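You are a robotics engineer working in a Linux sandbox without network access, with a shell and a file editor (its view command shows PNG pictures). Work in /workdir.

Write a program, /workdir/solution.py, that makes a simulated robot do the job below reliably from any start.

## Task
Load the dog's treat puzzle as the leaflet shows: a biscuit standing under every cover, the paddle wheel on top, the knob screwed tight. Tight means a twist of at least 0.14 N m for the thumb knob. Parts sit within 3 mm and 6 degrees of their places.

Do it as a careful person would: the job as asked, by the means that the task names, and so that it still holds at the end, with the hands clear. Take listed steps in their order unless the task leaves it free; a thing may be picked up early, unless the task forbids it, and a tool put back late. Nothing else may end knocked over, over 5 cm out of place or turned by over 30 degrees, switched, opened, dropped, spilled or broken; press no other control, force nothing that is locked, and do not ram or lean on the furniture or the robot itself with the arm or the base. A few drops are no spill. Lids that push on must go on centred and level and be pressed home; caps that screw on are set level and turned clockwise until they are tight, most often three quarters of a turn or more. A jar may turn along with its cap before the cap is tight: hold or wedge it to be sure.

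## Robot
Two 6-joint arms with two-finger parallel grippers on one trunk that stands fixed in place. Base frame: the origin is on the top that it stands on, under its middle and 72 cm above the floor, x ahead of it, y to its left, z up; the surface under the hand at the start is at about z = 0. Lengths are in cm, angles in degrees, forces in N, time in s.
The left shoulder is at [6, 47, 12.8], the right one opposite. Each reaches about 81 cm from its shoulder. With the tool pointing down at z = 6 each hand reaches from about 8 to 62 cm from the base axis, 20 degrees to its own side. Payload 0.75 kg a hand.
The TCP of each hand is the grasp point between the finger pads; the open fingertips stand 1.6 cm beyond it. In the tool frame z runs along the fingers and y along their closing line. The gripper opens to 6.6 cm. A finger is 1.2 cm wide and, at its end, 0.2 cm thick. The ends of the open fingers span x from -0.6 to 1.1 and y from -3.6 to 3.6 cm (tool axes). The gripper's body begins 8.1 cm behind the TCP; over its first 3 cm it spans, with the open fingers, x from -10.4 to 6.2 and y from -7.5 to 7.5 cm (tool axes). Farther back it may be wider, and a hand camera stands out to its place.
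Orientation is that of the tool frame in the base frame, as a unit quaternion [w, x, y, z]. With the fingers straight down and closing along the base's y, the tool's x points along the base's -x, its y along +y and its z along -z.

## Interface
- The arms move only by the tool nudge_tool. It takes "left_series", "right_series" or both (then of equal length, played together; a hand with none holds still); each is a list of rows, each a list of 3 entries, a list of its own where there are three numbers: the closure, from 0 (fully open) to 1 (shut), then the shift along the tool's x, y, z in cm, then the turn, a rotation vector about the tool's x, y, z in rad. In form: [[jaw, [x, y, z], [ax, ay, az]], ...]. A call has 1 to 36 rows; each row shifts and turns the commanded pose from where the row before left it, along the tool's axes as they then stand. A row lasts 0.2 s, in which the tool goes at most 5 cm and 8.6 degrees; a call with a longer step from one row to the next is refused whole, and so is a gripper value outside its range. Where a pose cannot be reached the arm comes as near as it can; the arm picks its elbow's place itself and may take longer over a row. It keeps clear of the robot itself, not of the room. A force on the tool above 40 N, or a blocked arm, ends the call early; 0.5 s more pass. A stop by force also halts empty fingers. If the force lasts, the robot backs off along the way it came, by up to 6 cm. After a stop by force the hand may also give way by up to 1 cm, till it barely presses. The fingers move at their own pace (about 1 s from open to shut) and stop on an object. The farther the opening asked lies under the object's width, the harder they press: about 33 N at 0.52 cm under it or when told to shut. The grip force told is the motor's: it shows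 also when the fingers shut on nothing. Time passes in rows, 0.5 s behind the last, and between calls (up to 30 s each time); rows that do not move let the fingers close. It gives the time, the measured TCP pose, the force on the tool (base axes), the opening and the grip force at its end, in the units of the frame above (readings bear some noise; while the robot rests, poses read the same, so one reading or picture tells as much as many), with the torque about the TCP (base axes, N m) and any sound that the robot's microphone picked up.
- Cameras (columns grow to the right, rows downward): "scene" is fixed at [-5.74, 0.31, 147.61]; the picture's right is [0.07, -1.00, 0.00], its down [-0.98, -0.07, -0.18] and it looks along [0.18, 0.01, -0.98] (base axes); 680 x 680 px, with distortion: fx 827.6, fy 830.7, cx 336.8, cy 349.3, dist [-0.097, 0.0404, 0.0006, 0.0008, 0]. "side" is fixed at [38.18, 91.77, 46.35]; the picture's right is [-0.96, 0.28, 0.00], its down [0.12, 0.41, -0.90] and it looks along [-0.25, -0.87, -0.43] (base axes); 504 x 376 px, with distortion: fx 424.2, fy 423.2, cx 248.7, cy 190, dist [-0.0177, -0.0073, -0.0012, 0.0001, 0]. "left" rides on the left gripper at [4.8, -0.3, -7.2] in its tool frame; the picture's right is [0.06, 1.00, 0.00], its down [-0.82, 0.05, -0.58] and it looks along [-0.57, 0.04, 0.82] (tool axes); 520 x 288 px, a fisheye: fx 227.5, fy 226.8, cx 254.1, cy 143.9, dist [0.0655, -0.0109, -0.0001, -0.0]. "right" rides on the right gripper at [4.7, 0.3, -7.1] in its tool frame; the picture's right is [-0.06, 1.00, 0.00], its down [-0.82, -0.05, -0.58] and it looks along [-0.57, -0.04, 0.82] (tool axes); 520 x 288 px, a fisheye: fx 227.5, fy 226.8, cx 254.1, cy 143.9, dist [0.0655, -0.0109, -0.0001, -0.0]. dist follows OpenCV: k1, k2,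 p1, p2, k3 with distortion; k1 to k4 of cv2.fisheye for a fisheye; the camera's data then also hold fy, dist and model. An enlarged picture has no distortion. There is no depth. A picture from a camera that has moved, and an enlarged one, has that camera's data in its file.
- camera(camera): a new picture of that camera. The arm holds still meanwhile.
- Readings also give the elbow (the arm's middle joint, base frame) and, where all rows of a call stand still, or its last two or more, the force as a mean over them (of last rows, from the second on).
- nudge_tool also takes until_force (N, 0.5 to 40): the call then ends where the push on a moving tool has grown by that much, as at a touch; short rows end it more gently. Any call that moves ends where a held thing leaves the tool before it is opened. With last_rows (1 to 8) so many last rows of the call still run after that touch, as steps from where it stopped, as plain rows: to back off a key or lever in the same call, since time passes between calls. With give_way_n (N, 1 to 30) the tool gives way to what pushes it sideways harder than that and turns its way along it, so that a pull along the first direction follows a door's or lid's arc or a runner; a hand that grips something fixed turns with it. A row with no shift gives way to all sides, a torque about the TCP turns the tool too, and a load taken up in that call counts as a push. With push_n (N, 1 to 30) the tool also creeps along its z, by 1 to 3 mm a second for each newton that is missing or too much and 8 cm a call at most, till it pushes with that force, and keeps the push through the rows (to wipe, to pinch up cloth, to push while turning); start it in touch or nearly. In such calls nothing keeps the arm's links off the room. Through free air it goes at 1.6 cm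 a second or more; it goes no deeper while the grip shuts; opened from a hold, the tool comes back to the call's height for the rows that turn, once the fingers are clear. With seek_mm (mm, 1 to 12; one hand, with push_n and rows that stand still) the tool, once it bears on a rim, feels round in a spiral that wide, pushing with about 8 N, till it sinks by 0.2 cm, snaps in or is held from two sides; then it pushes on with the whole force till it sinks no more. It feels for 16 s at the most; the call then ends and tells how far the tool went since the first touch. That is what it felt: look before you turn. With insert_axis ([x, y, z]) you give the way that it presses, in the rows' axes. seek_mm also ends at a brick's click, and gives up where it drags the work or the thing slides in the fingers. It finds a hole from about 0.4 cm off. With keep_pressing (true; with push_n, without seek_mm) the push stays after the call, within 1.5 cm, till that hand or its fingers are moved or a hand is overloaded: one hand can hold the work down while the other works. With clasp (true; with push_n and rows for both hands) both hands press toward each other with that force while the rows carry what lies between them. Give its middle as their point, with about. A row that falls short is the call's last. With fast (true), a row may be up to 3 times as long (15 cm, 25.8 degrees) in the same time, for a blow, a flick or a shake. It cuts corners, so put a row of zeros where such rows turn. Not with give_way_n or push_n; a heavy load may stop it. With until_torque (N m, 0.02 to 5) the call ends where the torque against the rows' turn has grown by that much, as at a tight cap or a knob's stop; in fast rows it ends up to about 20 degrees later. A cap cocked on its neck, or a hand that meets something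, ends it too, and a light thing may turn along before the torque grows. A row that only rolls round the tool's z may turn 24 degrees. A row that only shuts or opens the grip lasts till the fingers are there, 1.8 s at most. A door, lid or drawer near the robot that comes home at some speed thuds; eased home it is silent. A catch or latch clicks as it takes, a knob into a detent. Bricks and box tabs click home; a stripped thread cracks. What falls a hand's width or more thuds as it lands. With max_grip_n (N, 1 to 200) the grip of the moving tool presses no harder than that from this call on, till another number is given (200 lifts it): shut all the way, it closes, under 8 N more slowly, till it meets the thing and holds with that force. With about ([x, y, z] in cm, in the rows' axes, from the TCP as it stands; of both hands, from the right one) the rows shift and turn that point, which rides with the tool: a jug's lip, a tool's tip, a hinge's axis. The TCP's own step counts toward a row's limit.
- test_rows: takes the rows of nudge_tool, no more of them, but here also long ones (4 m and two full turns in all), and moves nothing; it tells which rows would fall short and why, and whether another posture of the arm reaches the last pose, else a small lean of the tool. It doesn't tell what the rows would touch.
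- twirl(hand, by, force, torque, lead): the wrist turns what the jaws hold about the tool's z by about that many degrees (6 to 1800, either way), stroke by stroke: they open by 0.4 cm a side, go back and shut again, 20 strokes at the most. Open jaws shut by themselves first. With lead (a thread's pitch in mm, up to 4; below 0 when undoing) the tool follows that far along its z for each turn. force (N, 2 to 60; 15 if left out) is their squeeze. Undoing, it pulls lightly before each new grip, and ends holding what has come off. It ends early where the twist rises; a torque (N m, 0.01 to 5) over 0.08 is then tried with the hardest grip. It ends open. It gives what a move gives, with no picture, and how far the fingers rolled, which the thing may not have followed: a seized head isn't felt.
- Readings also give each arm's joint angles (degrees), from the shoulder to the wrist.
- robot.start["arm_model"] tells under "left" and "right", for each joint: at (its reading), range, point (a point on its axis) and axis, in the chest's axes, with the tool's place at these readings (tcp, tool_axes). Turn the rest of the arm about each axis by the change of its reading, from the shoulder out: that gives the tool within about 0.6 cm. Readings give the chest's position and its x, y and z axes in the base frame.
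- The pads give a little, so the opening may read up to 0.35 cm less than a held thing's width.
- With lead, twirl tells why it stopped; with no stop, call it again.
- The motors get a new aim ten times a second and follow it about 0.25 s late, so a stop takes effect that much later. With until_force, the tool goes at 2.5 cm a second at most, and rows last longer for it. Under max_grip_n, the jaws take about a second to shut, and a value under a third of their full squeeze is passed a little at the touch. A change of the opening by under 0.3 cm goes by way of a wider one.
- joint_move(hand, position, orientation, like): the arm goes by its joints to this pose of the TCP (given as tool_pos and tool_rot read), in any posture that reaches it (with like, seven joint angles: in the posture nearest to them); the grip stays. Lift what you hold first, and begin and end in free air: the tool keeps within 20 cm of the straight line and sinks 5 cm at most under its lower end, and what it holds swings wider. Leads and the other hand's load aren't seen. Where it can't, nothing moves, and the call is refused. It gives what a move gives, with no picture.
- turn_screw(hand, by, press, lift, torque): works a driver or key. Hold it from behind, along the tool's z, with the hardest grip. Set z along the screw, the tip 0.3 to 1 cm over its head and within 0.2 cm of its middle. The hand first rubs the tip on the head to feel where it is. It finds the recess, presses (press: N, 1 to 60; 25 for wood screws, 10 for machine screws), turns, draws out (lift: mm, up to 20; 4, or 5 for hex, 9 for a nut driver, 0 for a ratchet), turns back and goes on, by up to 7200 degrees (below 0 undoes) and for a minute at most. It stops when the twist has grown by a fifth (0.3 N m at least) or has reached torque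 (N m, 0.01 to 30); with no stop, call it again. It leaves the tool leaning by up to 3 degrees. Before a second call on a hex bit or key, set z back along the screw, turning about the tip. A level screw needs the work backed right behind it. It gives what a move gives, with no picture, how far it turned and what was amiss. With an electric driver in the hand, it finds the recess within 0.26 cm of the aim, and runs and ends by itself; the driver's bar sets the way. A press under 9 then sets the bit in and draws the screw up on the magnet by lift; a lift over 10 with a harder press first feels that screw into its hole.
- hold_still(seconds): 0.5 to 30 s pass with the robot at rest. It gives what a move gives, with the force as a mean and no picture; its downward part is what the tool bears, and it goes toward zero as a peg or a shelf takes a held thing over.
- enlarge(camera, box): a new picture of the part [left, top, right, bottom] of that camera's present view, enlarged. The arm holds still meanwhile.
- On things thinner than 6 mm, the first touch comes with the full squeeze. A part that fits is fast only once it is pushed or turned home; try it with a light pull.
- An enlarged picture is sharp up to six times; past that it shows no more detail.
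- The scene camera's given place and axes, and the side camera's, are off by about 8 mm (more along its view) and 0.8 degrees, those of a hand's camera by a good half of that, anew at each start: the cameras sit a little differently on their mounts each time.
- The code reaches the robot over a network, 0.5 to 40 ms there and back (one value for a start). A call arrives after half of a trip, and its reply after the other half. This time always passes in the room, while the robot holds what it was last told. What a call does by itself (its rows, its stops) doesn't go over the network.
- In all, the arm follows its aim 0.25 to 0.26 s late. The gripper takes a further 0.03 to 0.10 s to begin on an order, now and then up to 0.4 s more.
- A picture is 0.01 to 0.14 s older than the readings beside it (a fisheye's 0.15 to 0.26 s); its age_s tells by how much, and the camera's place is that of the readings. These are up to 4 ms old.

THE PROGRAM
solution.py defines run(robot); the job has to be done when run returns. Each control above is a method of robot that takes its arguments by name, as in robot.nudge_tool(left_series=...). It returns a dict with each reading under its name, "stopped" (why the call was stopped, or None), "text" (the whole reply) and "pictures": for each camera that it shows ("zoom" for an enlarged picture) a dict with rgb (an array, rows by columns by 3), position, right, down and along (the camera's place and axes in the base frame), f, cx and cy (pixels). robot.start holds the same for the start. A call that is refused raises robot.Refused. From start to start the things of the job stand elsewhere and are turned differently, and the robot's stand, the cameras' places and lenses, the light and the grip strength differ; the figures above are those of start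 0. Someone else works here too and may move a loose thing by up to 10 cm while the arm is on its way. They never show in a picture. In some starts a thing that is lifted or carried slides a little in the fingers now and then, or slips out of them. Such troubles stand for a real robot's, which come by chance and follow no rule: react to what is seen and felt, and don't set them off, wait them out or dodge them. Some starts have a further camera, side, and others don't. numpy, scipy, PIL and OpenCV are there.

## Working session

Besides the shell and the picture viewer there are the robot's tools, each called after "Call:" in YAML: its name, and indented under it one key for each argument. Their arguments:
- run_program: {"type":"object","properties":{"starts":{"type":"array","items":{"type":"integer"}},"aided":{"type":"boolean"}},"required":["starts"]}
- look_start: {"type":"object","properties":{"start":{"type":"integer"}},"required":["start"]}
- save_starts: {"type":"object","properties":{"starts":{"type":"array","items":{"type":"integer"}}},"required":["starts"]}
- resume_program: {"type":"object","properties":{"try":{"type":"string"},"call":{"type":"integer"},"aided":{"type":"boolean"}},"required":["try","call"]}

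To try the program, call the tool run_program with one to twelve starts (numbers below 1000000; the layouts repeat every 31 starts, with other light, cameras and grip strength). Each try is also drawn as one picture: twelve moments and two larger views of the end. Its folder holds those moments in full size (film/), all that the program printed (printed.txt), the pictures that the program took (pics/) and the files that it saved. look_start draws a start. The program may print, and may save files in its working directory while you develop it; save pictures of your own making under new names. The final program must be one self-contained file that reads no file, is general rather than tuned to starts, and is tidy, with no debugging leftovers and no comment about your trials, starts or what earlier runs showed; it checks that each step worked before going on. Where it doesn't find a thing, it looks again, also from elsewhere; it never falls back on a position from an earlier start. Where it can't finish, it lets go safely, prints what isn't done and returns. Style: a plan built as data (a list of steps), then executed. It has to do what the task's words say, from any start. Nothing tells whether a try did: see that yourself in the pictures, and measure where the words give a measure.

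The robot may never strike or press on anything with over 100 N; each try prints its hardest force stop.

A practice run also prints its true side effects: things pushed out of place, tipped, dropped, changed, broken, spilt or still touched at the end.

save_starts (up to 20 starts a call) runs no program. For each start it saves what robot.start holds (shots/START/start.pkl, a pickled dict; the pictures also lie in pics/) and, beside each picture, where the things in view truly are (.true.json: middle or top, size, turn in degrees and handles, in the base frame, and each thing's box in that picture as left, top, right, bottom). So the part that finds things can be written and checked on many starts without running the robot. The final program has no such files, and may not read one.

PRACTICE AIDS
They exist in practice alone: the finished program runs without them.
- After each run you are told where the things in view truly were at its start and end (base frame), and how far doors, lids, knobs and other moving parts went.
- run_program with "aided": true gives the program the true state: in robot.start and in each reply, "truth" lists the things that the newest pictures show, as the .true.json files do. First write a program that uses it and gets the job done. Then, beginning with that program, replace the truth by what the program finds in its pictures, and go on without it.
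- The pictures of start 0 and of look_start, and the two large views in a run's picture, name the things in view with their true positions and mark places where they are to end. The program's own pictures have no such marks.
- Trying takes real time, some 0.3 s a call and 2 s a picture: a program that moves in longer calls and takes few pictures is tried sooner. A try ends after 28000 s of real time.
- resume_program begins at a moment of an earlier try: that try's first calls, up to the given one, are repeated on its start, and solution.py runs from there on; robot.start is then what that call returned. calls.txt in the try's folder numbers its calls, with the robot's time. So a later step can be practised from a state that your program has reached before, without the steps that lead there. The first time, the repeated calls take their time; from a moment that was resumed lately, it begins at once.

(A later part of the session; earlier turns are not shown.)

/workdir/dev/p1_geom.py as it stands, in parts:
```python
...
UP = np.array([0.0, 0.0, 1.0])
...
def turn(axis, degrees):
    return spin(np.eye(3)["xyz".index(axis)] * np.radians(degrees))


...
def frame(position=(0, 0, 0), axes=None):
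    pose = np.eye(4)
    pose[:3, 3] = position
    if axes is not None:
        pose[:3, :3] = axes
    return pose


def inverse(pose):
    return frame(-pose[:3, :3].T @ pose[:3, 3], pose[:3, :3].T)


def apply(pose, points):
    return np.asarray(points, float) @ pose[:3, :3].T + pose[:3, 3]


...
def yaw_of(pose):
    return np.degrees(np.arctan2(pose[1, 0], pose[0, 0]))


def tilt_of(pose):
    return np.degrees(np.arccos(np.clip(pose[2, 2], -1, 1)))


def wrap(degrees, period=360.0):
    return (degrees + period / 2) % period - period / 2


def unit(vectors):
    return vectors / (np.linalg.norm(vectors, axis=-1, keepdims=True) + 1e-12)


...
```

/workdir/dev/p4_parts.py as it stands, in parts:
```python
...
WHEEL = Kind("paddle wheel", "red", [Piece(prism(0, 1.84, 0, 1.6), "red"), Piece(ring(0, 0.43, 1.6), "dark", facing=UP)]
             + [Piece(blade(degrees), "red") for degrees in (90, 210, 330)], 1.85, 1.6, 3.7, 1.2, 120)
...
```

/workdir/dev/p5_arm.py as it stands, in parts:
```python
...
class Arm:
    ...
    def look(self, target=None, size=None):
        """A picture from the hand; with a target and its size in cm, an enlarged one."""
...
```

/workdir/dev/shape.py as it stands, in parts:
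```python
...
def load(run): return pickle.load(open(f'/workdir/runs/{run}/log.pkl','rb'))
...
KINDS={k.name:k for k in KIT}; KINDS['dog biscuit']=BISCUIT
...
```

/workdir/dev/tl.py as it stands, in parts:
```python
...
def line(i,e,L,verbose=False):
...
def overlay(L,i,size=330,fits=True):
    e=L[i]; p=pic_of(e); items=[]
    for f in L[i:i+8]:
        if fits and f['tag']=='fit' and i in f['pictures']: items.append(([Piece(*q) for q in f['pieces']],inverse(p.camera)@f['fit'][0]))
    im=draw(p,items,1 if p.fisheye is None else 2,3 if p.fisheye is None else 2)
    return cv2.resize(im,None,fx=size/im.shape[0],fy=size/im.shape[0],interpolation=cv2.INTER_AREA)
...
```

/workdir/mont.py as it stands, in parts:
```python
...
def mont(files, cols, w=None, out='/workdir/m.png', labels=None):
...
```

```bash
cd /workdir/dev; export OMP_NUM_THREADS=1 OPENBLAS_NUM_THREADS=1; for s in 4 2 8; do python3 tl.py 016_start$s | grep 'note twist\|note knob\|TROUB' | awk '/twist/{sub("raw=","",$4); printf "%d ", $4*100} /knob=/{printf "\n[%s %s] ",$5,$(NF-1)} /TROUB/{print $0}'; echo; done | cut -c1-260; for s in 6 7; do python3 tl.py 016_start$s | grep -m1 -B3 -A12 "TROUBLE the round" | grep -v "name=[bsh]" | cut -c1-170; done
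```

```text
248 TROUBLE the left arm's move was cut short (stopped in row 9 (left hand): the held thing left the tool; the commanded pose is now the measured one)
12 13 13 17 15 12 13 13 11 14 10 11 
[7.6 yaw=-124.92] 13 16 13 12 17 16 16 9 11 17 15 13 10 10 14 13 13 10 13 10 13 13 9 15 16 16 
[7.61] yaw=-66.51] 15 14 11 7 19 13 13 12 10 11 12 13 16 12 13 13 13 12 10 13 16 16 14 15 13 16 
[7.6 yaw=-8.38] 17 13 15 14 13 13 16 13 16 17 12 9 14 17 11 16 13 9 13 14 14 9 12 12 16 19 
[7.58] yaw=48.21] 15 9 13 10 13 11 7 10 12 14 9 11 13 14 13 15 15 12 14 13 13 15 14 15 17 15 
[7.61] yaw=105.39] 16 13 14 14 16 18 14 12 15 14 7 10 13 12 12 12 13 15 14 12 11 14 9 10 14 
[7.61] yaw=178.43] 11 11 10 11 11 10 13 14 15 11 13 15 15 15 10 9 10 8 9 12 13 14 13 11 11 15 
[7.6 yaw=-125.7] 13 12 15 14 17 12 16 14 12 14 10 12 11 11 17 14 11 14 12 15 10 13 11 18 16 13 
[7.62] yaw=-67.41] 17 16 15 14 15 12 12 11 12 11 14 11 11 12 14 12 14 11 12 14 8 13 15 11 17 18 14 
[7.61] yaw=-12.73] 11 9 14 15 13 14 9 16 16 14 12 14 12 11 14 11 13 14 11 15 10 16 17 17 11 1533 TROUBLE the knob does not draw down tight

13 16 14 15 15 13 16 12 15 12 12 12 15 
[8.42] yaw=-121.38] 11 17 18 13 14 13 17 17 10 13 16 18 13 13 19 17 18 18 17 18 14 
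[8.31] yaw=-5.22] 16 14 16 14 17 16 18 14 14 16 14 18 17 16 12 16 16 15 12 17 14 14 17 15 16 12 
[8.14] yaw=51.6] 14 14 15 15 15 13 13 11 18 18 15 15 14 16 10 16 15 12 16 14 16 15 14 13 15 12 
[8.01] yaw=109.41] 17 18 18 14 13 16 13 12 13 17 13 15 14 16 16 14 10 16 11 15 18 13 15 13 18 15 
[7.85] yaw=165.58] 9 12 12 17 15 14 14 20 12 20 18 17 14 19 17 17 16 15 11 17 13 16 24 31 28 33 37 33 25 25 34 
[7.71] yaw=-112.07] 36 43 
[7.8 yaw=-117.6] 
525 TROUBLE no loose square cover was found
8 9 7 9 16 12 13 11 11 16 13 12 17 
[8.43] yaw=-60.89] 16 17 17 11 17 16 15 13 16 13 10 13 17 15 13 13 13 9 19 13 14 16 9 15 15 15 
[8.27] yaw=-4.48] 11 15 12 13 15 12 13 15 16 16 15 15 14 14 16 17 14 13 13 14 17 12 15 18 19 16 
[8.14] yaw=52.66] 15 14 15 14 12 19 11 15 15 17 13 15 14 16 15 13 17 13 16 16 13 16 20 12 19 17 
[8. yaw=109.32] 14 13 14 14 17 15 17 16 14 15 11 16 17 13 16 19 12 16 15 18 17 13 14 16 15 
[7.85] yaw=177.51] 17 12 15 17 14 14 18 14 16 12 18 13 13 15 13 17 16 15 17 10 16 15 26 34 31 35 36 41 51 
[7.78] yaw=-106.75] 
386 CHOOSE round cover right cost 0.0 tilt 0 at [ 37.7 -39.   -0.3] lean 0 -> [ 32.1 -10.6] relay False
415 inserted round cover seen-target [-0.03 -0.04  0.38] tilt 2.4 tool-goal [-0.05  0.01  0.32] grip [ 0.33 -0.04  2.69] t 328
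422 note name=round cover share=0.86 seen=338 error=[-0.02 -0.01  0.46 -2.58  1.73  0.01]
423 TROUBLE the round cover does not sit in its place
465 note name=round cover share=0.96 seen=190 error=[0.06 0.01 0.27 0.2  0.59 0.  ]
494 CHOOSE square cover right cost 0.0 tilt 0 at [ 30.4 -44.5  -0.2] lean 0 -> [24.7  1.8] relay False
526 inserted square cover seen-target [-0.05  0.17  0.04] tilt 1.8 tool-goal [-0.06 -0.01  0.  ] grip [ 0.17 -0.02  2.79] t 421
534 CHOOSE square cover right cost 0.1 tilt -8 at [ 38.5 -29.9  -0.1] lean 0 -> [39.2 -6.3] relay False
568 inserted square cover seen-target [-0.03  0.03  0.13] tilt 1.6 tool-goal [-0.03  0.01  0.05] grip [0.81 0.   2.68] t 458
480 CHOOSE round cover right cost 0.1 tilt -8 at [ 30.7 -23.8   0.1] lean 0 -> [32.   6.3] relay False
514 inserted round cover seen-target [ 0.01 -0.02  0.43] tilt 2.3 tool-goal [0.01 0.14 0.49] grip [ 0.65 -0.05  2.85] t 391
521 note name=round cover share=0.8 seen=312 error=[-0.12 -0.09  0.6  -2.57  1.22 -0.13]
522 TROUBLE the round cover does not sit in its place
564 note name=round cover share=0.92 seen=181 error=[-0.02 -0.1  -0.01  0.41  0.52  0.  ]
566 note name=round cover share=0.93 seen=228 error=[ 0.1   0.04  0.22 -1.05  0.79 -0.13]
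620 CHOOSE square cover right cost 0.3 tilt 8 at [ 41.7 -44.2  -0.1] lean 0 -> [24.4  2.7] relay False
646 inserted square cover seen-target [-0.07  0.23  0.12] tilt 1.7 tool-goal [-0.17  0.22  0.12] grip [-0.19 -0.02  2.87] t 483
654 CHOOSE hexagonal cover right cost 0.4 tilt 24 at [ 14.9 -31.2  -0. ] lean 0 -> [23.7 -5.7] relay False
688 inserted hexagonal cover seen-target [-0.09 -0.08  0.05] tilt 0.2 tool-goal [-0.14 -0.06  0.02] grip [-0.48 -0.    2.79] t 518Traceback (most recent call last):
  File "/workdir/dev/tl.py", line 33, in <module>
    if s: print(s)
          ~~~~~^^^
BrokenPipeError: [Errno 32] Broken pipe
```

```bash
cd /workdir/dev; export OMP_NUM_THREADS=1 OPENBLAS_NUM_THREADS=1; python3 tl.py 016_start7 494 522 2 | cut -c1-200; python3 - <<'EOF'
from tl import *
L=load('016_start7')
for i,e in enumerate(L):
    if e['tag']=='look' and e['truth'] and i in (498,499,510,511,512,517,518,545,550): print(i,[(t['name'][:9],t['centre'],t['tilt'],t['foot_top_z']) for t in e['truth'] if np.hypot(t['centre'][0]-31.7,t['centre'][1]-6)<2])
L=load('016_start4')
k=[i for i,e in enumerate(L) if e['tag']=='inserted' and 'knob' in e['name']][0]
for i in range(k-14,k+3):
    e=L[i]; s=line(i,e,L,2)
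    if s: print(s[:200])
    if e['tag']=='look': print('    ',[(t['centre'],t['tilt'],t['foot_top_z']) for t in e['truth'] if 'knob' in t['name'] or 'board' in t['name']])
import collections
for run in glob.glob('/workdir/runs/016*'):
    c=collections.Counter(l for e in load(run.split('/')[-1]) if e['tag']=='play' for l in e['reply']['text'].split('\n') if not l.startswith(('left','right','chest','t:')))
    print(run[-8:],[(k[:80],v) for k,v in c.most_common(6)])
EOF
```

```text
494   fit blue pics [492] seen 173 share 0.94 pos [32.18  5.85  5.05] moved [0.04 0.03 0.02] dyaw 0.0 tilt 2.1
495   fit teal pics [492, 493] seen 314 share 0.96 pos [31.33 -2.11 -0.08] moved [-0.03  0.01 -0.08] dyaw 0.1 tilt 0.0
496   play right tool [32.09  6.27  7.48] q [62.8 53.8 32.6  0.8 91.5  9.5] lag [ 0.5 -0.1 -1.2  0.5  0.3  0.6] F [0.6, 1.2, 2.7] gap 4.03   t 377
497   settle [-0.01 -0.29 -0.72]
498   play right tool [32.15  6.49  7.99] q [63.  54.1 31.2  0.2 92.1 10. ] lag [ 0.5 -0.3 -1.   0.7  0.2  0.8] F [2.5, 3.4, 2.5] gap 4.03   t 379
499   settle [ 0.07 -0.06 -0.21]
500   play right tool [32.11  6.47  8.26] q [62.9 53.7 31.5  0.5 92.1 10.1] lag [ 0.6  0.  -1.3  0.5  0.3  0.8] F [1.0, 1.2, 3.6] gap 4.03   t 381
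501   settle [ 0.03 -0.06  0.06]
502   play right tool [32.05  6.6   8.24] q [63.1 53.6 31.7  0.3 91.6 10.5] lag [ 0.5  0.2 -1.7  0.7  0.8  0.5] F [0.6, 1.2, 2.9] gap 4.03   t 382
503   settle [-0.01  0.07  0.03]
504   play right tool [32.17  6.5   8.34] q [62.9 54.  30.7  0.5 92.5 10.3] lag [ 0.6 -0.1 -0.9  0.5  0.1  0.5] F [-2.0, -3.5, 1.2] gap 4.03   t 384
505   settle [ 0.08 -0.03  0.14]
506   play right tool [31.99  6.62  8.  ] q [63.2 54.5 30.3  0.1 92.7 10.4] lag [ 0.4 -0.7 -0.2  0.8 -0.2  0.4] F [1.5, 3.2, 2.2] gap 4.03   t 386
507   settle [-0.08  0.07 -0.2 ]
508   play right tool [32.01  6.49  8.27] q [63.  52.9 32.9  0.5 91.  10.2] lag [ 0.5  0.6 -2.4  0.5  1.1  0.6] F [0.2, 0.8, 3.4] gap 4.03   t 388
509   settle [-0.07 -0.02  0.06]
510   play right tool [31.96  6.59  6.34] q [63.1 53.9 34.7  0.4 88.9 10.4] lag [ 0.4 -0.4 -0.6  0.6 -0.2  0.4] F [1.2, 2.5, 2.5] gap 4.03   t 390
511   play right tool [32.08  6.67  5.29] q [63.1 54.  36.5  0.4 86.8 10.4] lag [ 0.4 -0.5  0.6  0.7 -1.   0.4] F [1.9, 2.2, 6.3] gap 4.03   t 391
512   look right tool [32.08  6.67  5.29] gap 4.03
513   fit blue pics [512] seen 169 share 0.86 pos [31.91  6.25  2.36] moved [-0.01 -0.07 -0.02] dyaw -0.0 tilt 2.3
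514 inserted round cover seen-target [ 0.01 -0.02  0.43] tilt 2.3 tool-goal [0.01 0.14 0.49] grip [ 0.65 -0.05  2.85] t 391
515   play right tool [32.05  6.69  4.77] q [63.1 53.8 37.9  0.4 85.4 10.4] lag [ 0.4 -0.3 -0.9  0.7  0.4  0.3] F [2.1, 3.5, 3.1] gap 6.22   t 392
516   play right tool [32.08  6.77  8.69] q [63.1 54.8 28.6  0.5 93.5 10.6] lag [ 0.4 -1.5 -0.5  0.5 -0.4  0.1] F [0.1, -0.9, -1.2] gap 6.22   t 394
517   look right tool [32.08  6.77  8.69] gap 6.22
518   look right tool [32.08  6.77  8.69] gap 6.22
519   fit teal pics [517, 518] seen 293 share 0.58 pos [31.41 -1.94  0.01] moved [0.08 0.17 0.01] dyaw -0.3 tilt 0.1
520   fit blue pics [517, 518] seen 312 share 0.80 pos [31.93  6.33  2.6 ] moved [-0.1  -0.11  0.6 ] dyaw -0.0 tilt 2.9
521 note name=round cover share=0.8 seen=312 error=[-0.12 -0.09  0.6  -2.57  1.22 -0.13]
512 [('dog biscu', [31.7, 6.0, 3.3], 0, [2.0, 4.6]), ('round cov', [31.7, 6.0, 4.1], 5, [2.1, 6.1])]
517 [('dog biscu', [31.7, 6.0, 3.3], 0, [2.0, 4.6]), ('round cov', [31.7, 6.0, 4.1], 5, [2.1, 6.0])]
518 [('dog biscu', [31.7, 6.0, 3.3], 0, [2.0, 4.6]), ('round cov', [31.7, 6.0, 4.1], 5, [2.1, 6.0])]
550 [('dog biscu', [31.7, 6.0, 3.3], 0, [2.0, 4.6]), ('round cov', [31.7, 6.0, 4.1], 5, [2.1, 6.0])]
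839   play right tool [ 27.85 -33.43   2.13] q [ 30.7  -3.5 137.4   1.9  45.5   0.7] lag [ 0.1  0.   0.5  0.9 -0.1 -0.1] F [1.7, 0.3, 3.6] gap 5.03   t 690
840   play right tool [ 27.82 -33.44   2.08] q [ 30.7  -3.3 137.4   2.   45.4   0.7] lag [ 0.1 -0.1  0.5  0.9 -0.1 -0. ] F [0.9, 0.9, 3.4] gap 3.64  {'max_grip_n': 15} t 692
841   play right tool [37.38 -3.71 11.7 ] q [53.5 38.8 52.1  1.1 88.4 23.1] lag [-0.2 -0.8  1.1  0.9 -0.7  0.1] F [0.7, 2.2, 3.0] gap 3.64   t 696
842   look right tool [37.38 -3.71 11.7 ] gap 3.64
     [([35.4, -5.2, 4.2], 0, [0.0, 8.4]), ([37.9, -3.8, 10.5], 1, [9.5, 11.5])]
843   look right tool [37.38 -3.71 11.7 ] gap 3.64
     [([35.4, -5.2, 4.2], 0, [0.0, 8.4]), ([37.9, -3.8, 10.5], 1, [9.5, 11.5])]
844   fit black pics [842] seen 112 share 0.79 pos [37.48 -3.72  9.65] moved [-0.04 -0.04  0.1 ] dyaw -0.1 tilt 1.2
845   fit teal pics [842, 843] seen 363 share 0.90 pos [34.93 -5.16 -0.05] moved [-0.1  -0.08 -0.05] dyaw 0.1 tilt 0.1
846   play right tool [34.81 -5.24 10.53] q [54.5 33.  64.6  1.8 82.8 23.8] lag [ 0.1 -0.5  0.2  1.3  0.1  0.3] F [-0.6, -1.7, 2.2] gap 3.64   t 698
847   settle [-0.11 -0.11 -0.75]
848   play right tool [34.94 -5.12 11.42] q [54.3 32.4 63.9  2.4 83.2 24.2] lag [ 0.1 -0.5  0.7  1.1 -0.3  0.1] F [2.3, 1.1, 3.2] gap 3.61   t 700
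849   settle [0.02 0.05 0.13]
850   play right tool [35.05 -5.   10.55] q [54.3 32.4 65.6  2.3 80.8 24.3] lag [ 0.1 -0.1  0.9  1.2 -0.2 -0.1] F [4.0, 2.6, 7.4] gap 3.61   t 701
851   look right tool [35.05 -5.   10.55] gap 3.61
     [([35.4, -5.4, 4.2], 0, [0.0, 8.4]), ([35.7, -5.0, 9.2], 14, [7.7, 10.7])]
852   fit black pics [851] seen 110 share 0.66 pos [35.25 -4.9   8.17] moved [ 0.15  0.05 -0.32] dyaw 4.6 tilt 6.1
853 inserted thumb knob seen-target [0.33 0.28 0.17] tilt 6.1 tool-goal [0.13 0.17 0.51] grip [-0.17 -0.05  2.36] t 701
854   play right tool [35.07 -5.06 10.51] q [54.3 32.5 65.5  2.2 81.  28. ] lag [ 0.1 -0.3  1.   1.3 -0.4  0.2] F [-0.6, -1.5, 6.0] gap 3.6   t 702
855 note twist=0.0 raw=0.12 q=28.05 lag=0.19 z=10.51 g=3.6 side=right gap=3.6
6_start8 []
6_start2 []
6_start6 []
6_start4 [('stopped in row 9 (left hand): the held thing left the tool; the commanded pose i', 1)]
_start10 []
6_start7 []
```

```bash
cd /workdir/dev; export OMP_NUM_THREADS=1 OPENBLAS_NUM_THREADS=1; cat > t_ins.py <<'EOF'
from tl import *
rows=[]
for run in sorted(r.split('/')[-1] for a in sys.argv[1:] for r in glob.glob(f'/workdir/runs/{a}*')):
    L=load(run)
    for k,e in enumerate(L):
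        if e['tag']!='inserted': continue
        j=max(i for i in range(k) if L[i]['tag']=='settle'); n=0
        while L[j-2*n]['tag']=='settle': n+=1
        g=e['grip'][:3,3]; goal=apply(e['goal'],g)
        P=[apply(L[i]['tool'],g)-goal for i in range(j,k) if 'tool' in L[i] and L[i]['tag'] in('settle','play')]
        sh=np.array([6,47 if e['side']=='left' else -47]); r=unit(goal[:2]-sh); t=np.array([-r[1],r[0]])
        rows.append((e['joints'][2],e['joints'][1],n,e['name'][:6],run[-8:],[(p[:2]@r,p[:2]@t,p[2]) for p in P],tilt_of(e['seen']),np.degrees(np.arccos(-e['tool'][2,2]))))
rows.sort(key=lambda r:r[0])
for lo,hi in((0,40),(40,50),(50,60),(60,70),(70,85),(85,100),(100,180)):
    R=[r for r in rows if lo<=r[0]<hi]
    if not R: continue
    a=np.array([[*r[5][0][:2],*r[5][1][:2],*r[5][-1]] for r in R])
    print(lo,hi,len(R),'tries %.1f'%np.mean([r[2] for r in R]),'mean',a.mean(0).round(2),'sd',a.std(0).round(2))
for r in rows:
    if np.hypot(*r[5][1][:2])>.15 or (r[5][-1][2]>.3 and r[3]!='thumb '): print('%.0f %.0f'%r[:2],*r[2:5],np.round([r[5][0],r[5][1],r[5][-1]],2).tolist(),'tilt %.1f lean %.0f'%r[6:])
EOF
python3 t_ins.py 015 016
```

```text
0 40 2 tries 4.5 mean [-0.03  0.01 -0.    0.05  0.1   0.03  0.32] sd [0.02 0.04 0.01 0.07 0.02 0.03 0.17]
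40 50 25 tries 5.2 mean [-0.01  0.01  0.01  0.03  0.02  0.05  0.25] sd [0.05 0.05 0.05 0.05 0.06 0.07 0.44]
50 60 40 tries 4.3 mean [-0.   -0.    0.    0.05  0.03  0.03  0.33] sd [0.03 0.04 0.09 0.06 0.12 0.07 0.54]
60 70 33 tries 4.1 mean [0.01 0.01 0.01 0.04 0.03 0.04 0.19] sd [0.04 0.04 0.09 0.06 0.08 0.06 0.21]
70 85 34 tries 4.1 mean [ 0.   -0.   -0.    0.04 -0.    0.04  0.12] sd [0.04 0.05 0.06 0.06 0.06 0.05 0.09]
85 100 17 tries 3.4 mean [ 0.01 -0.    0.02  0.04  0.02  0.04  0.17] sd [0.03 0.03 0.07 0.04 0.06 0.04 0.12]
100 180 2 tries 3.5 mean [ 0.02 -0.01  0.01  0.04  0.02  0.01  0.1 ] sd [0.02 0.01 0.   0.   0.01 0.03 0.04]
36 54 7 round  6_start7 [[-0.05, 0.05, 3.46], [-0.01, 0.13, 1.53], [0.13, 0.05, 0.49]] tilt 2.3 lean 5
47 48 5 biscui 6_start6 [[-0.02, 0.04, 1.68], [0.01, 0.06, 0.32], [0.01, 0.06, 0.32]] tilt 0.6 lean 0
49 48 8 biscui 6_start4 [[0.03, -0.04, 1.75], [0.14, -0.03, 0.31], [0.14, -0.03, 0.31]] tilt 1.4 lean 16
49 43 3 paddle 6_start4 [[-0.02, 0.04, 3.38], [0.03, 0.03, 2.35], [0.03, 0.03, 2.35]] tilt 3.4 lean 17
50 47 4 hexago 6_start6 [[-0.02, 0.05, 3.12], [0.03, 0.1, 1.5], [0.32, 0.09, 1.21]] tilt 0.7 lean 17
53 45 3 hexago 6_start4 [[-0.0, 0.02, 3.41], [0.07, 0.13, 1.62], [-0.0, 0.03, 0.1]] tilt 1.5 lean 0
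53 46 6 round  6_start6 [[0.0, 0.01, 3.5], [-0.1, 0.08, 1.59], [0.17, 0.11, 1.25]] tilt 0.8 lean 25
55 40 2 paddle 6_start4 [[0.04, 0.01, 3.54], [0.42, 0.07, 2.49], [0.42, 0.07, 2.49]] tilt 0.5 lean 21
56 45 3 biscui 6_start8 [[0.04, 0.04, 1.98], [0.05, 0.15, 0.07], [0.05, 0.15, 0.07]] tilt 1.0 lean 15
57 41 8 paddle 5_start5 [[0.0, -0.12, 3.22], [0.02, 0.07, 1.52], [-0.0, 0.04, 0.31]] tilt 0.0 lean 23
57 43 6 spinne 6_start2 [[0.0, -0.06, 7.05], [-0.07, 0.07, 4.78], [-0.03, 0.06, 0.45]] tilt 0.3 lean 1
57 42 7 biscui 6_start8 [[-0.05, 0.01, 1.76], [-0.12, 0.11, 0.47], [-0.12, 0.11, 0.47]] tilt 0.2 lean 0
58 43 2 biscui 6_start6 [[-0.03, 0.01, 2.12], [-0.09, 0.19, 0.08], [-0.09, 0.19, 0.08]] tilt 0.8 lean 8
59 38 4 paddle 6_start4 [[0.03, 0.04, 3.44], [0.06, 0.04, 2.34], [0.06, 0.04, 2.34]] tilt 1.1 lean 23
60 35 8 thumb  6_start8 [[-0.05, 0.04, 1.5], [0.27, 0.09, 0.55], [0.27, 0.09, 0.55]] tilt 1.6 lean 6
64 39 3 spinne 6_start6 [[0.03, 0.04, 7.36], [-0.16, -0.0, 5.34], [-0.02, -0.01, 0.26]] tilt 0.4 lean 0
65 34 5 thumb  5_start5 [[0.06, 0.04, 1.36], [0.08, 0.17, 0.41], [0.08, 0.17, 0.41]] tilt 0.5 lean 0
66 41 2 biscui 6_start7 [[0.01, 0.04, 2.02], [0.12, 0.07, 1.02], [0.12, 0.07, 1.02]] tilt 0.1 lean 24
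66 32 2 thumb  6_start4 [[0.05, 0.01, 1.38], [0.24, -0.01, 0.51], [0.24, -0.01, 0.51]] tilt 6.1 lean 0
66 41 5 biscui 5_start9 [[-0.05, -0.0, 1.91], [-0.08, 0.17, 0.07], [-0.08, 0.17, 0.07]] tilt 0.4 lean 23
67 39 8 square 5_start9 [[0.1, 0.1, 3.43], [-0.05, 0.17, 1.58], [0.02, 0.16, 0.04]] tilt 5.5 lean 1
71 41 2 biscui 5_start0 [[0.01, 0.05, 1.93], [0.08, 0.14, 0.22], [0.08, 0.14, 0.22]] tilt 0.7 lean 40
73 43 3 biscui 6_start7 [[-0.02, -0.04, 1.66], [-0.05, 0.08, 0.37], [-0.05, 0.08, 0.37]] tilt 0.1 lean 50
82 30 1 round  5_start9 [[0.02, 0.03, 3.39], [-0.12, 0.11, 1.53], [-0.05, 0.07, 0.06]] tilt 1.3 lean 9
84 28 8 round  6_start7 [[0.07, -0.17, 3.21], [0.05, -0.16, 1.4], [-0.01, 0.08, 0.14]] tilt 0.3 lean 8
87 27 1 biscui 6_start2 [[0.01, 0.03, 2.11], [0.08, 0.14, 0.13], [0.08, 0.14, 0.13]] tilt 0.4 lean 0
88 35 4 biscui 5_start5 [[0.01, -0.02, 2.0], [0.05, 0.01, 0.32], [0.05, 0.01, 0.32]] tilt 0.3 lean 50
89 25 5 round  6_start6 [[0.06, 0.03, 3.34], [-0.14, 0.03, 1.48], [-0.01, 0.04, 0.32]] tilt 2.4 lean 1
90 27 2 hexago 6_start8 [[-0.03, 0.0, 3.45], [0.06, 0.05, 1.63], [0.14, 0.02, 0.39]] tilt 7.4 lean 23
96 21 3 biscui 6_start4 [[0.01, 0.04, 1.9], [-0.07, 0.05, 0.32], [-0.07, 0.05, 0.32]] tilt 0.3 lean 1
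```

```bash
cd /workdir/dev; export OMP_NUM_THREADS=1 OPENBLAS_NUM_THREADS=1; cat > v.py <<'EOF'
from tl import *
L=load('016_start4'); ims=[]; lab=[]
ks=[i for i,e in enumerate(L) if e['tag']=='inserted' and 'wheel' in e['name']]
prev=ks[0]-25
for k in ks:
    for i in range(prev,k+1):
        if L[i]['tag'] in('fit','inserted'): print(line(i,L[i],L,1)[:170])
    looks=[i for i in range(prev,k) if L[i]['tag']=='look'][-3:]
    for i in (looks[0],looks[2]): ims.append(overlay(L,i,330)); lab.append(i)
    prev=k+1
mont(ims[::2]+ims[1::2],4,labels=lab[::2]+lab[1::2])
EOF
python3 v.py
```

```text
721   fit red pics [720] seen 215 share 0.70 pos [38.96 20.46 -0.05] moved [ 0.06  0.03 -0.  ] dyaw 0.1 tilt 0.0
732   fit red pics [730] seen 211 share 0.73 pos [34.95 -7.76  9.63] moved [0.01 0.05 0.12] dyaw 0.0 tilt 0.7
733   fit teal pics [730, 731] seen 435 share 0.95 pos [35.11 -5.23  0.07] moved [ 0.2  -0.07  0.07] dyaw -0.2 tilt 0.1
742   fit red pics [741] seen 221 share 0.68 pos [35.15 -5.14  8.34] moved [-0.    0.08  0.02] dyaw 0.2 tilt 3.4
743 inserted paddle wheel seen-target [0.04 0.08 2.37] tilt 3.4 tool-goal [0.04 0.01 2.35] grip [0.82 0.01 1.95] t 609
748   fit red pics [746] seen 209 share 0.73 pos [35.   -7.43  9.69] moved [-0.01  0.   -0.01] dyaw -0.2 tilt 3.8
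749   fit teal pics [746, 747] seen 429 share 0.94 pos [35.1  -5.2   0.09] moved [-0.01  0.03  0.09] dyaw 0.1 tilt 0.1
756   fit red pics [755] seen 219 share 0.68 pos [35.38 -5.51  8.48] moved [0.   0.02 0.01] dyaw 0.2 tilt 0.5
757 inserted paddle wheel seen-target [ 0.28 -0.32  2.49] tilt 0.5 tool-goal [ 0.26 -0.3   2.49] grip [0.84 0.01 1.95] t 618
762   fit red pics [760] seen 216 share 0.72 pos [35.15 -7.6  10.4 ] moved [-0.01 -0.01 -0.02] dyaw -0.2 tilt 1.1
763   fit teal pics [760, 761] seen 424 share 0.96 pos [35.08 -5.13  0.07] moved [-0.02  0.07  0.07] dyaw 0.0 tilt 0.1
774   fit red pics [773] seen 214 share 0.64 pos [35.13 -5.12  8.34] moved [0.01 0.04 0.02] dyaw 0.3 tilt 1.1
775 inserted paddle wheel seen-target [ 0.05 -0.    2.37] tilt 1.1 tool-goal [ 0.07 -0.02  2.34] grip [0.87 0.01 1.94] t 630
780   fit red pics [778] seen 229 share 0.72 pos [35.11 -7.53 10.42] moved [-0.   -0.01 -0.02] dyaw -0.1 tilt 0.8
781   fit teal pics [778, 779] seen 424 share 0.96 pos [35.03 -5.06 -0.08] moved [-0.05  0.08 -0.08] dyaw 0.1 tilt 0.1
801   fit red pics [800] seen 230 share 0.65 pos [35.12 -5.02  6.01] moved [0.02 0.01 0.01] dyaw 0.5 tilt 1.3
802 inserted paddle wheel seen-target [0.08 0.03 0.19] tilt 1.3 tool-goal [ 0.08 -0.    0.18] grip [0.87 0.02 1.95] t 652
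```

View /workdir/m.png

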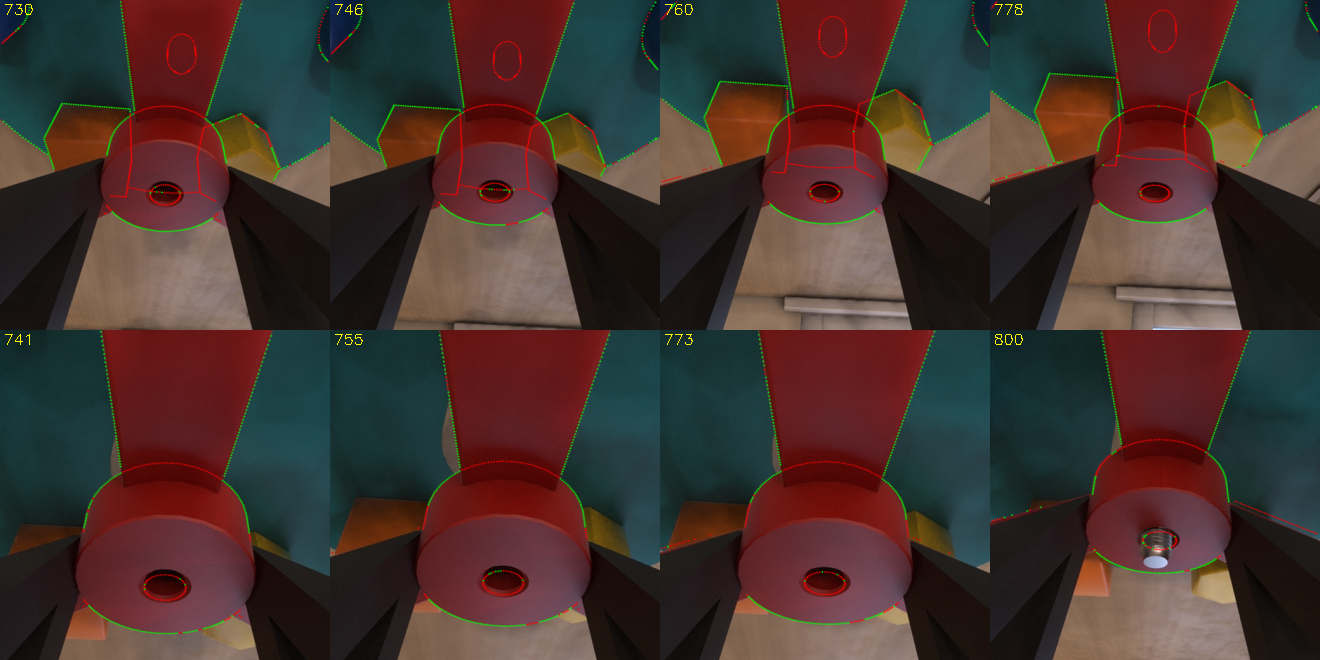

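```bash
cd /workdir/dev; export OMP_NUM_THREADS=1 OPENBLAS_NUM_THREADS=1; cat > t_aim.py <<'EOF'
from tl import *
def aims(runs):
  for run in sorted(r.split('/')[-1] for a in runs for r in glob.glob(f'/workdir/runs/{a}*')):
    L=load(run)
    for k,e in enumerate(L):
        if e['tag']!='inserted': continue
        b=max(i for i in range(k) if L[i]['tag']=='fit' and L[i]['pieces'][0][1]=='teal'); fb,fp=L[b],L[b-1]; look=L[fb['pictures'][0]]
        T=look['truth']+L[fb['pictures'][1]]['truth']; kind=KINDS[e['name']]
        tb=[t for t in T if 'board' in t['name']]; P=fp['fit'][0]; mid=apply(P,UP*kind.height/2)
        tp=[t for t in T if KINDS.get(t['name']) is kind and np.linalg.norm(mid-t['centre'])<1.5]
        if tb and tp and kind is not WHEEL: yield run,L,k,e,fb,fp,look,tb[0],tp[0],kind
def error(e,B,P,look,tb,tp,kind):
    mid=apply(P,UP*kind.height/2); place=(inverse(B)@e['target'])[:3,3]
    at=place*[1,1,0]+UP*(8.5 if np.hypot(*place[:2])<1 else 3)
    ep=mid-tp['centre']; yaw=yaw_of(B)+wrap(tb['yaw']-yaw_of(B),60)*0
    eb=apply(B,at)-apply(frame([*tb['centre'][:2],0],turn('z',yaw)),at)
    a=unit(look['camera'][:3,2]*[1,1,0]) if look['camera'][2,2]>-.97 else -unit(look['tool'][:3,0]*[1,1,0]); a=-unit(look['tool'][:3,0]*[1,1,0]); d=ep-eb
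    return np.array([d@a,d@np.cross(UP,a),d[2]])
if __name__=='__main__':
    R=[(run,kind.name[:5],-look['camera'][2,2],error(e,fb['fit'][0],fp['fit'][0],look,tb,tp,kind),tilt_of(fp['fit'][0]),tp['tilt']) for run,L,k,e,fb,fp,look,tb,tp,kind in aims(sys.argv[1:])]
    for key,f in (('run',lambda r:r[0]),('kind',lambda r:r[1]),('steep',lambda r:round(r[2],1))):
        for v in sorted({f(r) for r in R}):
            a=np.array([r[3] for r in R if f(r)==v]); print(key,v,len(a),a.mean(0).round(2),a.std(0).round(2),'tilt est %.1f true %.1f'%tuple(np.mean([r[4:] for r in R if f(r)==v],0)))
EOF
python3 t_aim.py 015 016
```

```text
run 015_start0 14 [-0.02  0.03  0.02] [0.08 0.05 0.07] tilt est 0.9 true 0.6
run 015_start1 14 [-0.03 -0.    0.03] [0.05 0.04 0.06] tilt est 1.1 true 0.7
run 015_start5 10 [ 0.03 -0.    0.03] [0.09 0.09 0.07] tilt est 1.0 true 18.7
run 015_start9 14 [-0.09  0.01  0.08] [0.05 0.06 0.05] tilt est 1.0 true 0.7
run 016_start10 14 [-0.01  0.02  0.04] [0.07 0.04 0.06] tilt est 1.2 true 1.0
run 016_start2 14 [-0.03  0.05  0.04] [0.07 0.06 0.05] tilt est 1.1 true 0.9
run 016_start4 12 [-0.01  0.    0.03] [0.06 0.05 0.05] tilt est 0.9 true 15.8
run 016_start6 14 [ 0.05 -0.02  0.05] [0.14 0.11 0.05] tilt est 0.7 true 13.4
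run 016_start7 12 [ 0.01 -0.02  0.03] [0.09 0.1  0.05] tilt est 1.3 true 1.1
run 016_start8 14 [0.   0.01 0.03] [0.13 0.04 0.08] tilt est 1.6 true 15.2
kind biscu 59 [-0.03 -0.01  0.03] [0.08 0.07 0.04] tilt est 0.8 true 12.8
kind hexag 20 [-0.03  0.01  0.08] [0.08 0.07 0.06] tilt est 1.1 true 1.0
kind round 19 [-0.    0.05  0.07] [0.1  0.08 0.05] tilt est 1.3 true 0.9
kind spinn 7 [-0.02  0.01 -0.03] [0.07 0.04 0.05] tilt est 1.2 true 1.1
kind squar 19 [ 0.04  0.01 -0.  ] [0.1  0.07 0.06] tilt est 1.2 true 0.8
kind thumb 8 [0.03 0.03 0.08] [0.14 0.04 0.1 ] tilt est 1.7 true 3.6
steep -0.1 1 [-0.03  0.05 -0.05] [0. 0. 0.] tilt est 2.0 true 1.0
steep 0.5 1 [-0.16 -0.02  0.18] [0. 0. 0.] tilt est 1.3 true 1.0
steep 0.6 3 [-0.02  0.04  0.03] [0.04 0.03 0.06] tilt est 1.4 true 0.7
steep 0.7 23 [-0.04  0.03  0.06] [0.09 0.07 0.06] tilt est 1.1 true 0.8
steep 0.8 57 [-0.03  0.01  0.03] [0.1  0.06 0.06] tilt est 1.1 true 4.3
steep 0.9 24 [ 0.01 -0.    0.03] [0.07 0.07 0.07] tilt est 1.1 true 0.9
steep 1.0 23 [ 0.04 -0.01  0.04] [0.1  0.09 0.05] tilt est 0.8 true 24.1
```

```bash
cd /workdir/dev; export OMP_NUM_THREADS=1 OPENBLAS_NUM_THREADS=1; cat > t_sit.py <<'EOF'
from tl import *
import collections
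D=collections.defaultdict(list); BS=collections.defaultdict(list)
for run in sorted(r.split('/')[-1] for a in sys.argv[1:] for r in glob.glob(f'/workdir/runs/{a}*')):
    L=load(run)
    for k,e in enumerate(L):
        if e['tag']=='note' and 'error' in e:
            close=L[k-2]['tag']=='fit' and L[k-2]['pieces'][0][1]=='teal' and len(L[k-2]['pictures'])==2
            D[e['name'][:5],close].append([e['share'],np.hypot(*e['error'][:2]),e['error'][2],np.hypot(*e['error'][3:5]),abs(e['error'][5])])
        if e['tag']=='fit' and e['pieces'][0][1]=='teal' and len(e['pictures'])==2: BS[L[k-1]['tag']].append(e['fit'][2])
for key in sorted(D):
    a=np.array(D[key]); print(key,len(a),'share',np.sort(a[:,0])[:2].round(2),'xy',np.sort(a[:,1])[-2:].round(2),'z mean %.2f sd %.2f'%(a[:,2].mean(),a[:,2].std()),np.sort(a[:,2])[-3:].round(2),'tilt',np.sort(a[:,3])[-3:].round(1),'yaw',a[:,4].max().round(1))
for k in BS: print('board share',k,np.sort(BS[k])[:8].round(2),np.median(BS[k]).round(2))
EOF
python3 t_sit.py 016; cat > v.py <<'EOF'
from tl import *
L=load('016_start7'); ims=[overlay(L,i,400) for i in (517,518)]
L=load('016_start2'); k=[i for i,e in enumerate(L) if e['tag']=='note' and e.get('name')=='biscuit'][2]; ims+=[overlay(L,i,400) for i in (k-4,k-3)]
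for i in range(k-4,k+1): print(line(i,L[i],L,1))
mont([np.hstack(ims[:2]),np.hstack(ims[2:])],1)
EOF
python3 v.py
```

```text
('biscu', False) 10 share [0.7  0.73] xy [0.15 0.18] z mean -0.08 sd 0.07 [0.   0.02 0.04] tilt [0.1 0.1 0.1] yaw 0.4
('biscu', True) 36 share [0.73 0.75] xy [0.18 0.28] z mean 0.08 sd 0.03 [0.12 0.12 0.12] tilt [0.6 0.7 0.8] yaw 0.4
('hexag', False) 20 share [0.76 0.82] xy [0.12 0.14] z mean 0.01 sd 0.05 [0.05 0.06 0.09] tilt [0.4 0.4 0.4] yaw 1.3
('hexag', True) 12 share [0.85 0.87] xy [0.08 0.08] z mean 0.13 sd 0.04 [0.17 0.18 0.19] tilt [0.8 0.9 1. ] yaw 2.0
('paddl', True) 5 share [0.61 0.71] xy [0.05 0.08] z mean 0.25 sd 0.09 [0.27 0.31 0.36] tilt [1.  1.3 1.9] yaw 0.7
('round', False) 21 share [0.72 0.87] xy [0.11 0.11] z mean 0.05 sd 0.11 [0.22 0.24 0.27] tilt [1.3 1.3 1.3] yaw 0.2
('round', True) 12 share [0.8  0.86] xy [0.07 0.15] z mean 0.20 sd 0.16 [0.24 0.46 0.6 ] tilt [1.1 2.8 3.1] yaw 0.3
('spinn', True) 5 share [0.69 0.8 ] xy [0.07 0.08] z mean 0.04 sd 0.05 [0.04 0.05 0.11] tilt [0.1 0.1 0.1] yaw 0.2
('squar', False) 18 share [0.77 0.78] xy [0.14 0.16] z mean -0.01 sd 0.07 [0.07 0.1  0.14] tilt [0.5 0.5 0.6] yaw 1.3
('squar', True) 12 share [0.66 0.75] xy [0.1  0.13] z mean 0.05 sd 0.07 [0.11 0.16 0.18] tilt [1.2 1.3 2.2] yaw 1.9
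('thumb', False) 4 share [0.85 0.87] xy [0.04 0.08] z mean -0.49 sd 0.08 [-0.51 -0.42 -0.41] tilt [0.  0.2 0.2] yaw 26.2
('thumb', True) 5 share [0.73 0.74] xy [0.08 0.09] z mean 0.24 sd 0.30 [0.36 0.42 0.43] tilt [0.3 0.3 0.3] yaw 29.1
board share fit [0.71 0.74 0.79 0.8  0.82 0.84 0.84 0.88] 0.95
board share look [0.58 0.58 0.61 0.65 0.65 0.68 0.69 0.71] 0.89
221   look right tool [26.69 -6.03  8.03] gap 4.03
222   look right tool [26.69 -6.03  8.03] gap 4.03
223   fit teal pics [221, 222] seen 614 share 0.93 pos [26.94  2.08  0.14] moved [ 0.01 -0.02  0.14] dyaw -0.0 tilt 0.5
224   fit tan pics [221, 222] seen 173 share 0.84 pos [26.7  -6.22  2.08] moved [-0.13  0.1   0.08] dyaw -0.0 tilt 0.1
225 note name=biscuit share=0.84 seen=173 error=[-0.15  0.06  0.08  0.03  0.06 -0.26]
```

View /workdir/m.png

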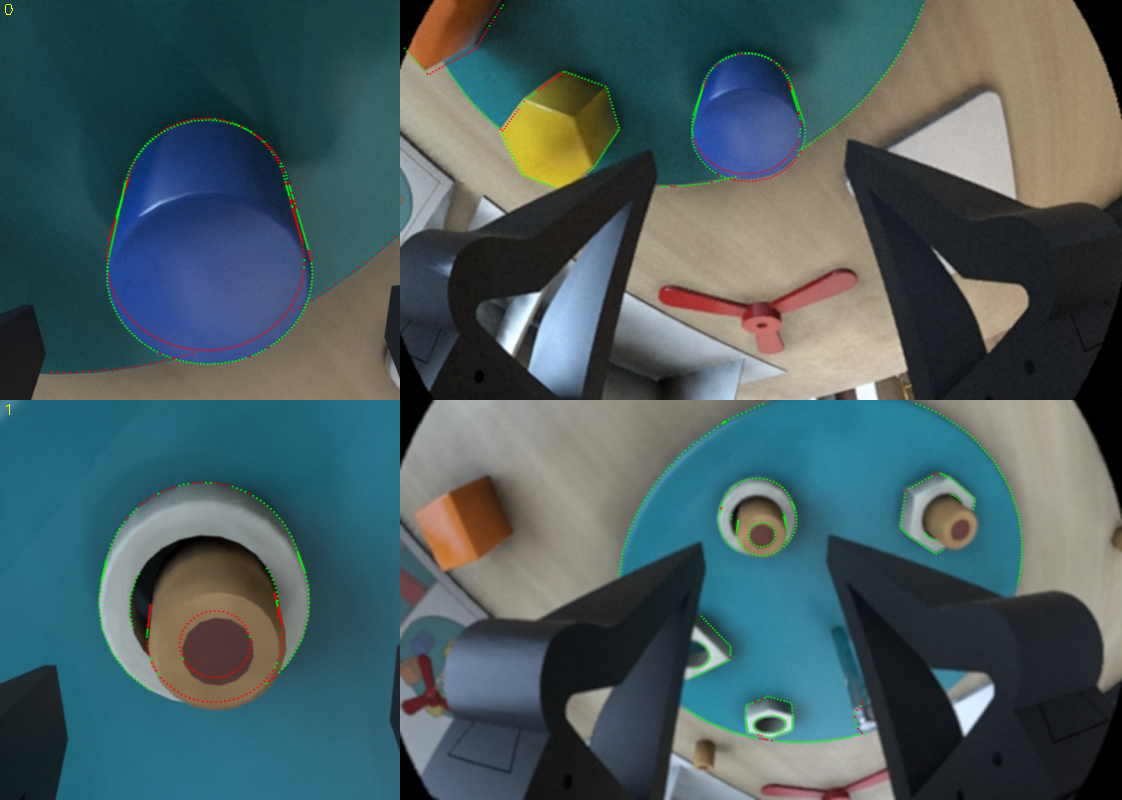

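```bash
cd /workdir/dev; export OMP_NUM_THREADS=1 OPENBLAS_NUM_THREADS=1; awk '$0 ~ / 39[2-4]\.[0-9]+ s| 39[2-4] s|t=39[2-4]|39[2-4]\.[0-9]/' ../runs/016_start7/calls.txt | cut -c1-110 | head -8; python3 tl.py 016_start4 876 910 2 | grep play | cut -c1-190 | head -12; grep -n "max_grip_n.: 25\|max_grip_n=25" ../runs/016_start4/calls.txt | head -2 | cut -c1-200; sed -n 1,3p ../runs/016_start4/calls.txt | cut -c1-200
```

```text
272 392.3 s nudge_tool
273 394.1 s nudge_tool
274 394.1 s enlarge
275 394.1 s camera
876   play right tool [35.22 -5.23  9.9 ] q [ 54.3  32.7  66.3   2.3  80.6 160. ] lag [ 0.2 -0.5  0.2  1.2  0.   0.3] F [3.9, 2.8, 5.2] gap 3.55   t 712
878   play right tool [35.12 -5.18  9.86] q [ 54.3  32.8  66.2   2.6  80.7 160. ] lag [ 0.1 -0.6  0.3  0.9 -0.1  0.3] F [-1.8, -2.7, 1.6] gap 5.76   t 713
879   play right tool [35.19 -5.05 12.98] q [ 54.4  32.6  60.6   2.4  86.8 160.4] lag [ 0.1 -2.1 -0.3  1.1 -0.1 -0.1] F [0.3, -1.1, -5.6] gap 5.76   t 715
885   play right tool [35.31 -5.47 13.4 ] q [  54.5   32.9   59.3    1.1   88.4 -112.1] lag [-0.  -2.1  0.5  0.9 -0.2 -0.7] F [7.9, 9.4, 0.9] gap 5.76   t 723
886   play right tool [35.37 -5.46 13.07] q [  54.5   31.5   62.3    1.    85.3 -144.2] lag [-0.  -0.8  0.7  1.  -0.3 -0.3] F [1.7, 1.6, 3.4] gap 5.76   t 725
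892   play right tool [34.86 -5.4  12.  ] q [  54.6   30.9   65.4    2.1   82.5 -149.3] lag [ 0.1 -0.2  0.2  1.1 -0.1  0.3] F [0.9, 1.6, 3.5] gap 5.08   t 728
894   play right tool [34.8  -5.31 11.74] q [  54.8   31.1   65.5    2.    82.2 -149.1] lag [-0.1 -0.2 -0.2  1.1  0.1  0.2] F [-1.3, -2.9, 1.6] gap 5.08   t 730
896   play right tool [35.09 -5.23 11.83] q [  54.6   31.5   64.6    1.9   82.6 -149.2] lag [ 0.  -0.6  0.6  1.2 -0.1  0.2] F [2.1, 0.7, 2.8] gap 5.08   t 732
898   play right tool [35.09 -5.26 11.96] q [  54.5   31.5   64.5    2.1   82.8 -149.3] lag [ 0.1 -0.7  1.   1.  -0.4  0.3] F [2.5, 0.9, 3.4] gap 5.08   t 734
900   play right tool [35.1  -5.4  11.85] q [  54.5   31.2   65.1    1.9   82.4 -149.3] lag [ 0.2 -0.7  0.7  1.2 -0.2  0.4] F [1.9, 0.7, 3.3] gap 5.08   t 736
902   play right tool [34.85 -5.31 11.92] q [  54.6   31.1   65.2    2.3   82.4 -149.2] lag [ 0.1 -0.5  0.6  0.9 -0.2  0.3] F [1.9, 1.1, 4.0] gap 5.08   t 738
904   play right tool [34.99 -5.33 11.95] q [  54.6   31.1   65.1    2.    82.4 -149.2] lag [ 0.1 -0.5  0.7  1.  -0.2  0.3] F [1.5, 2.2, 4.6] gap 5.08   t 739
1 1.4 s nudge_tool
2 1.4 s enlarge
3 2.9 s nudge_tool
```

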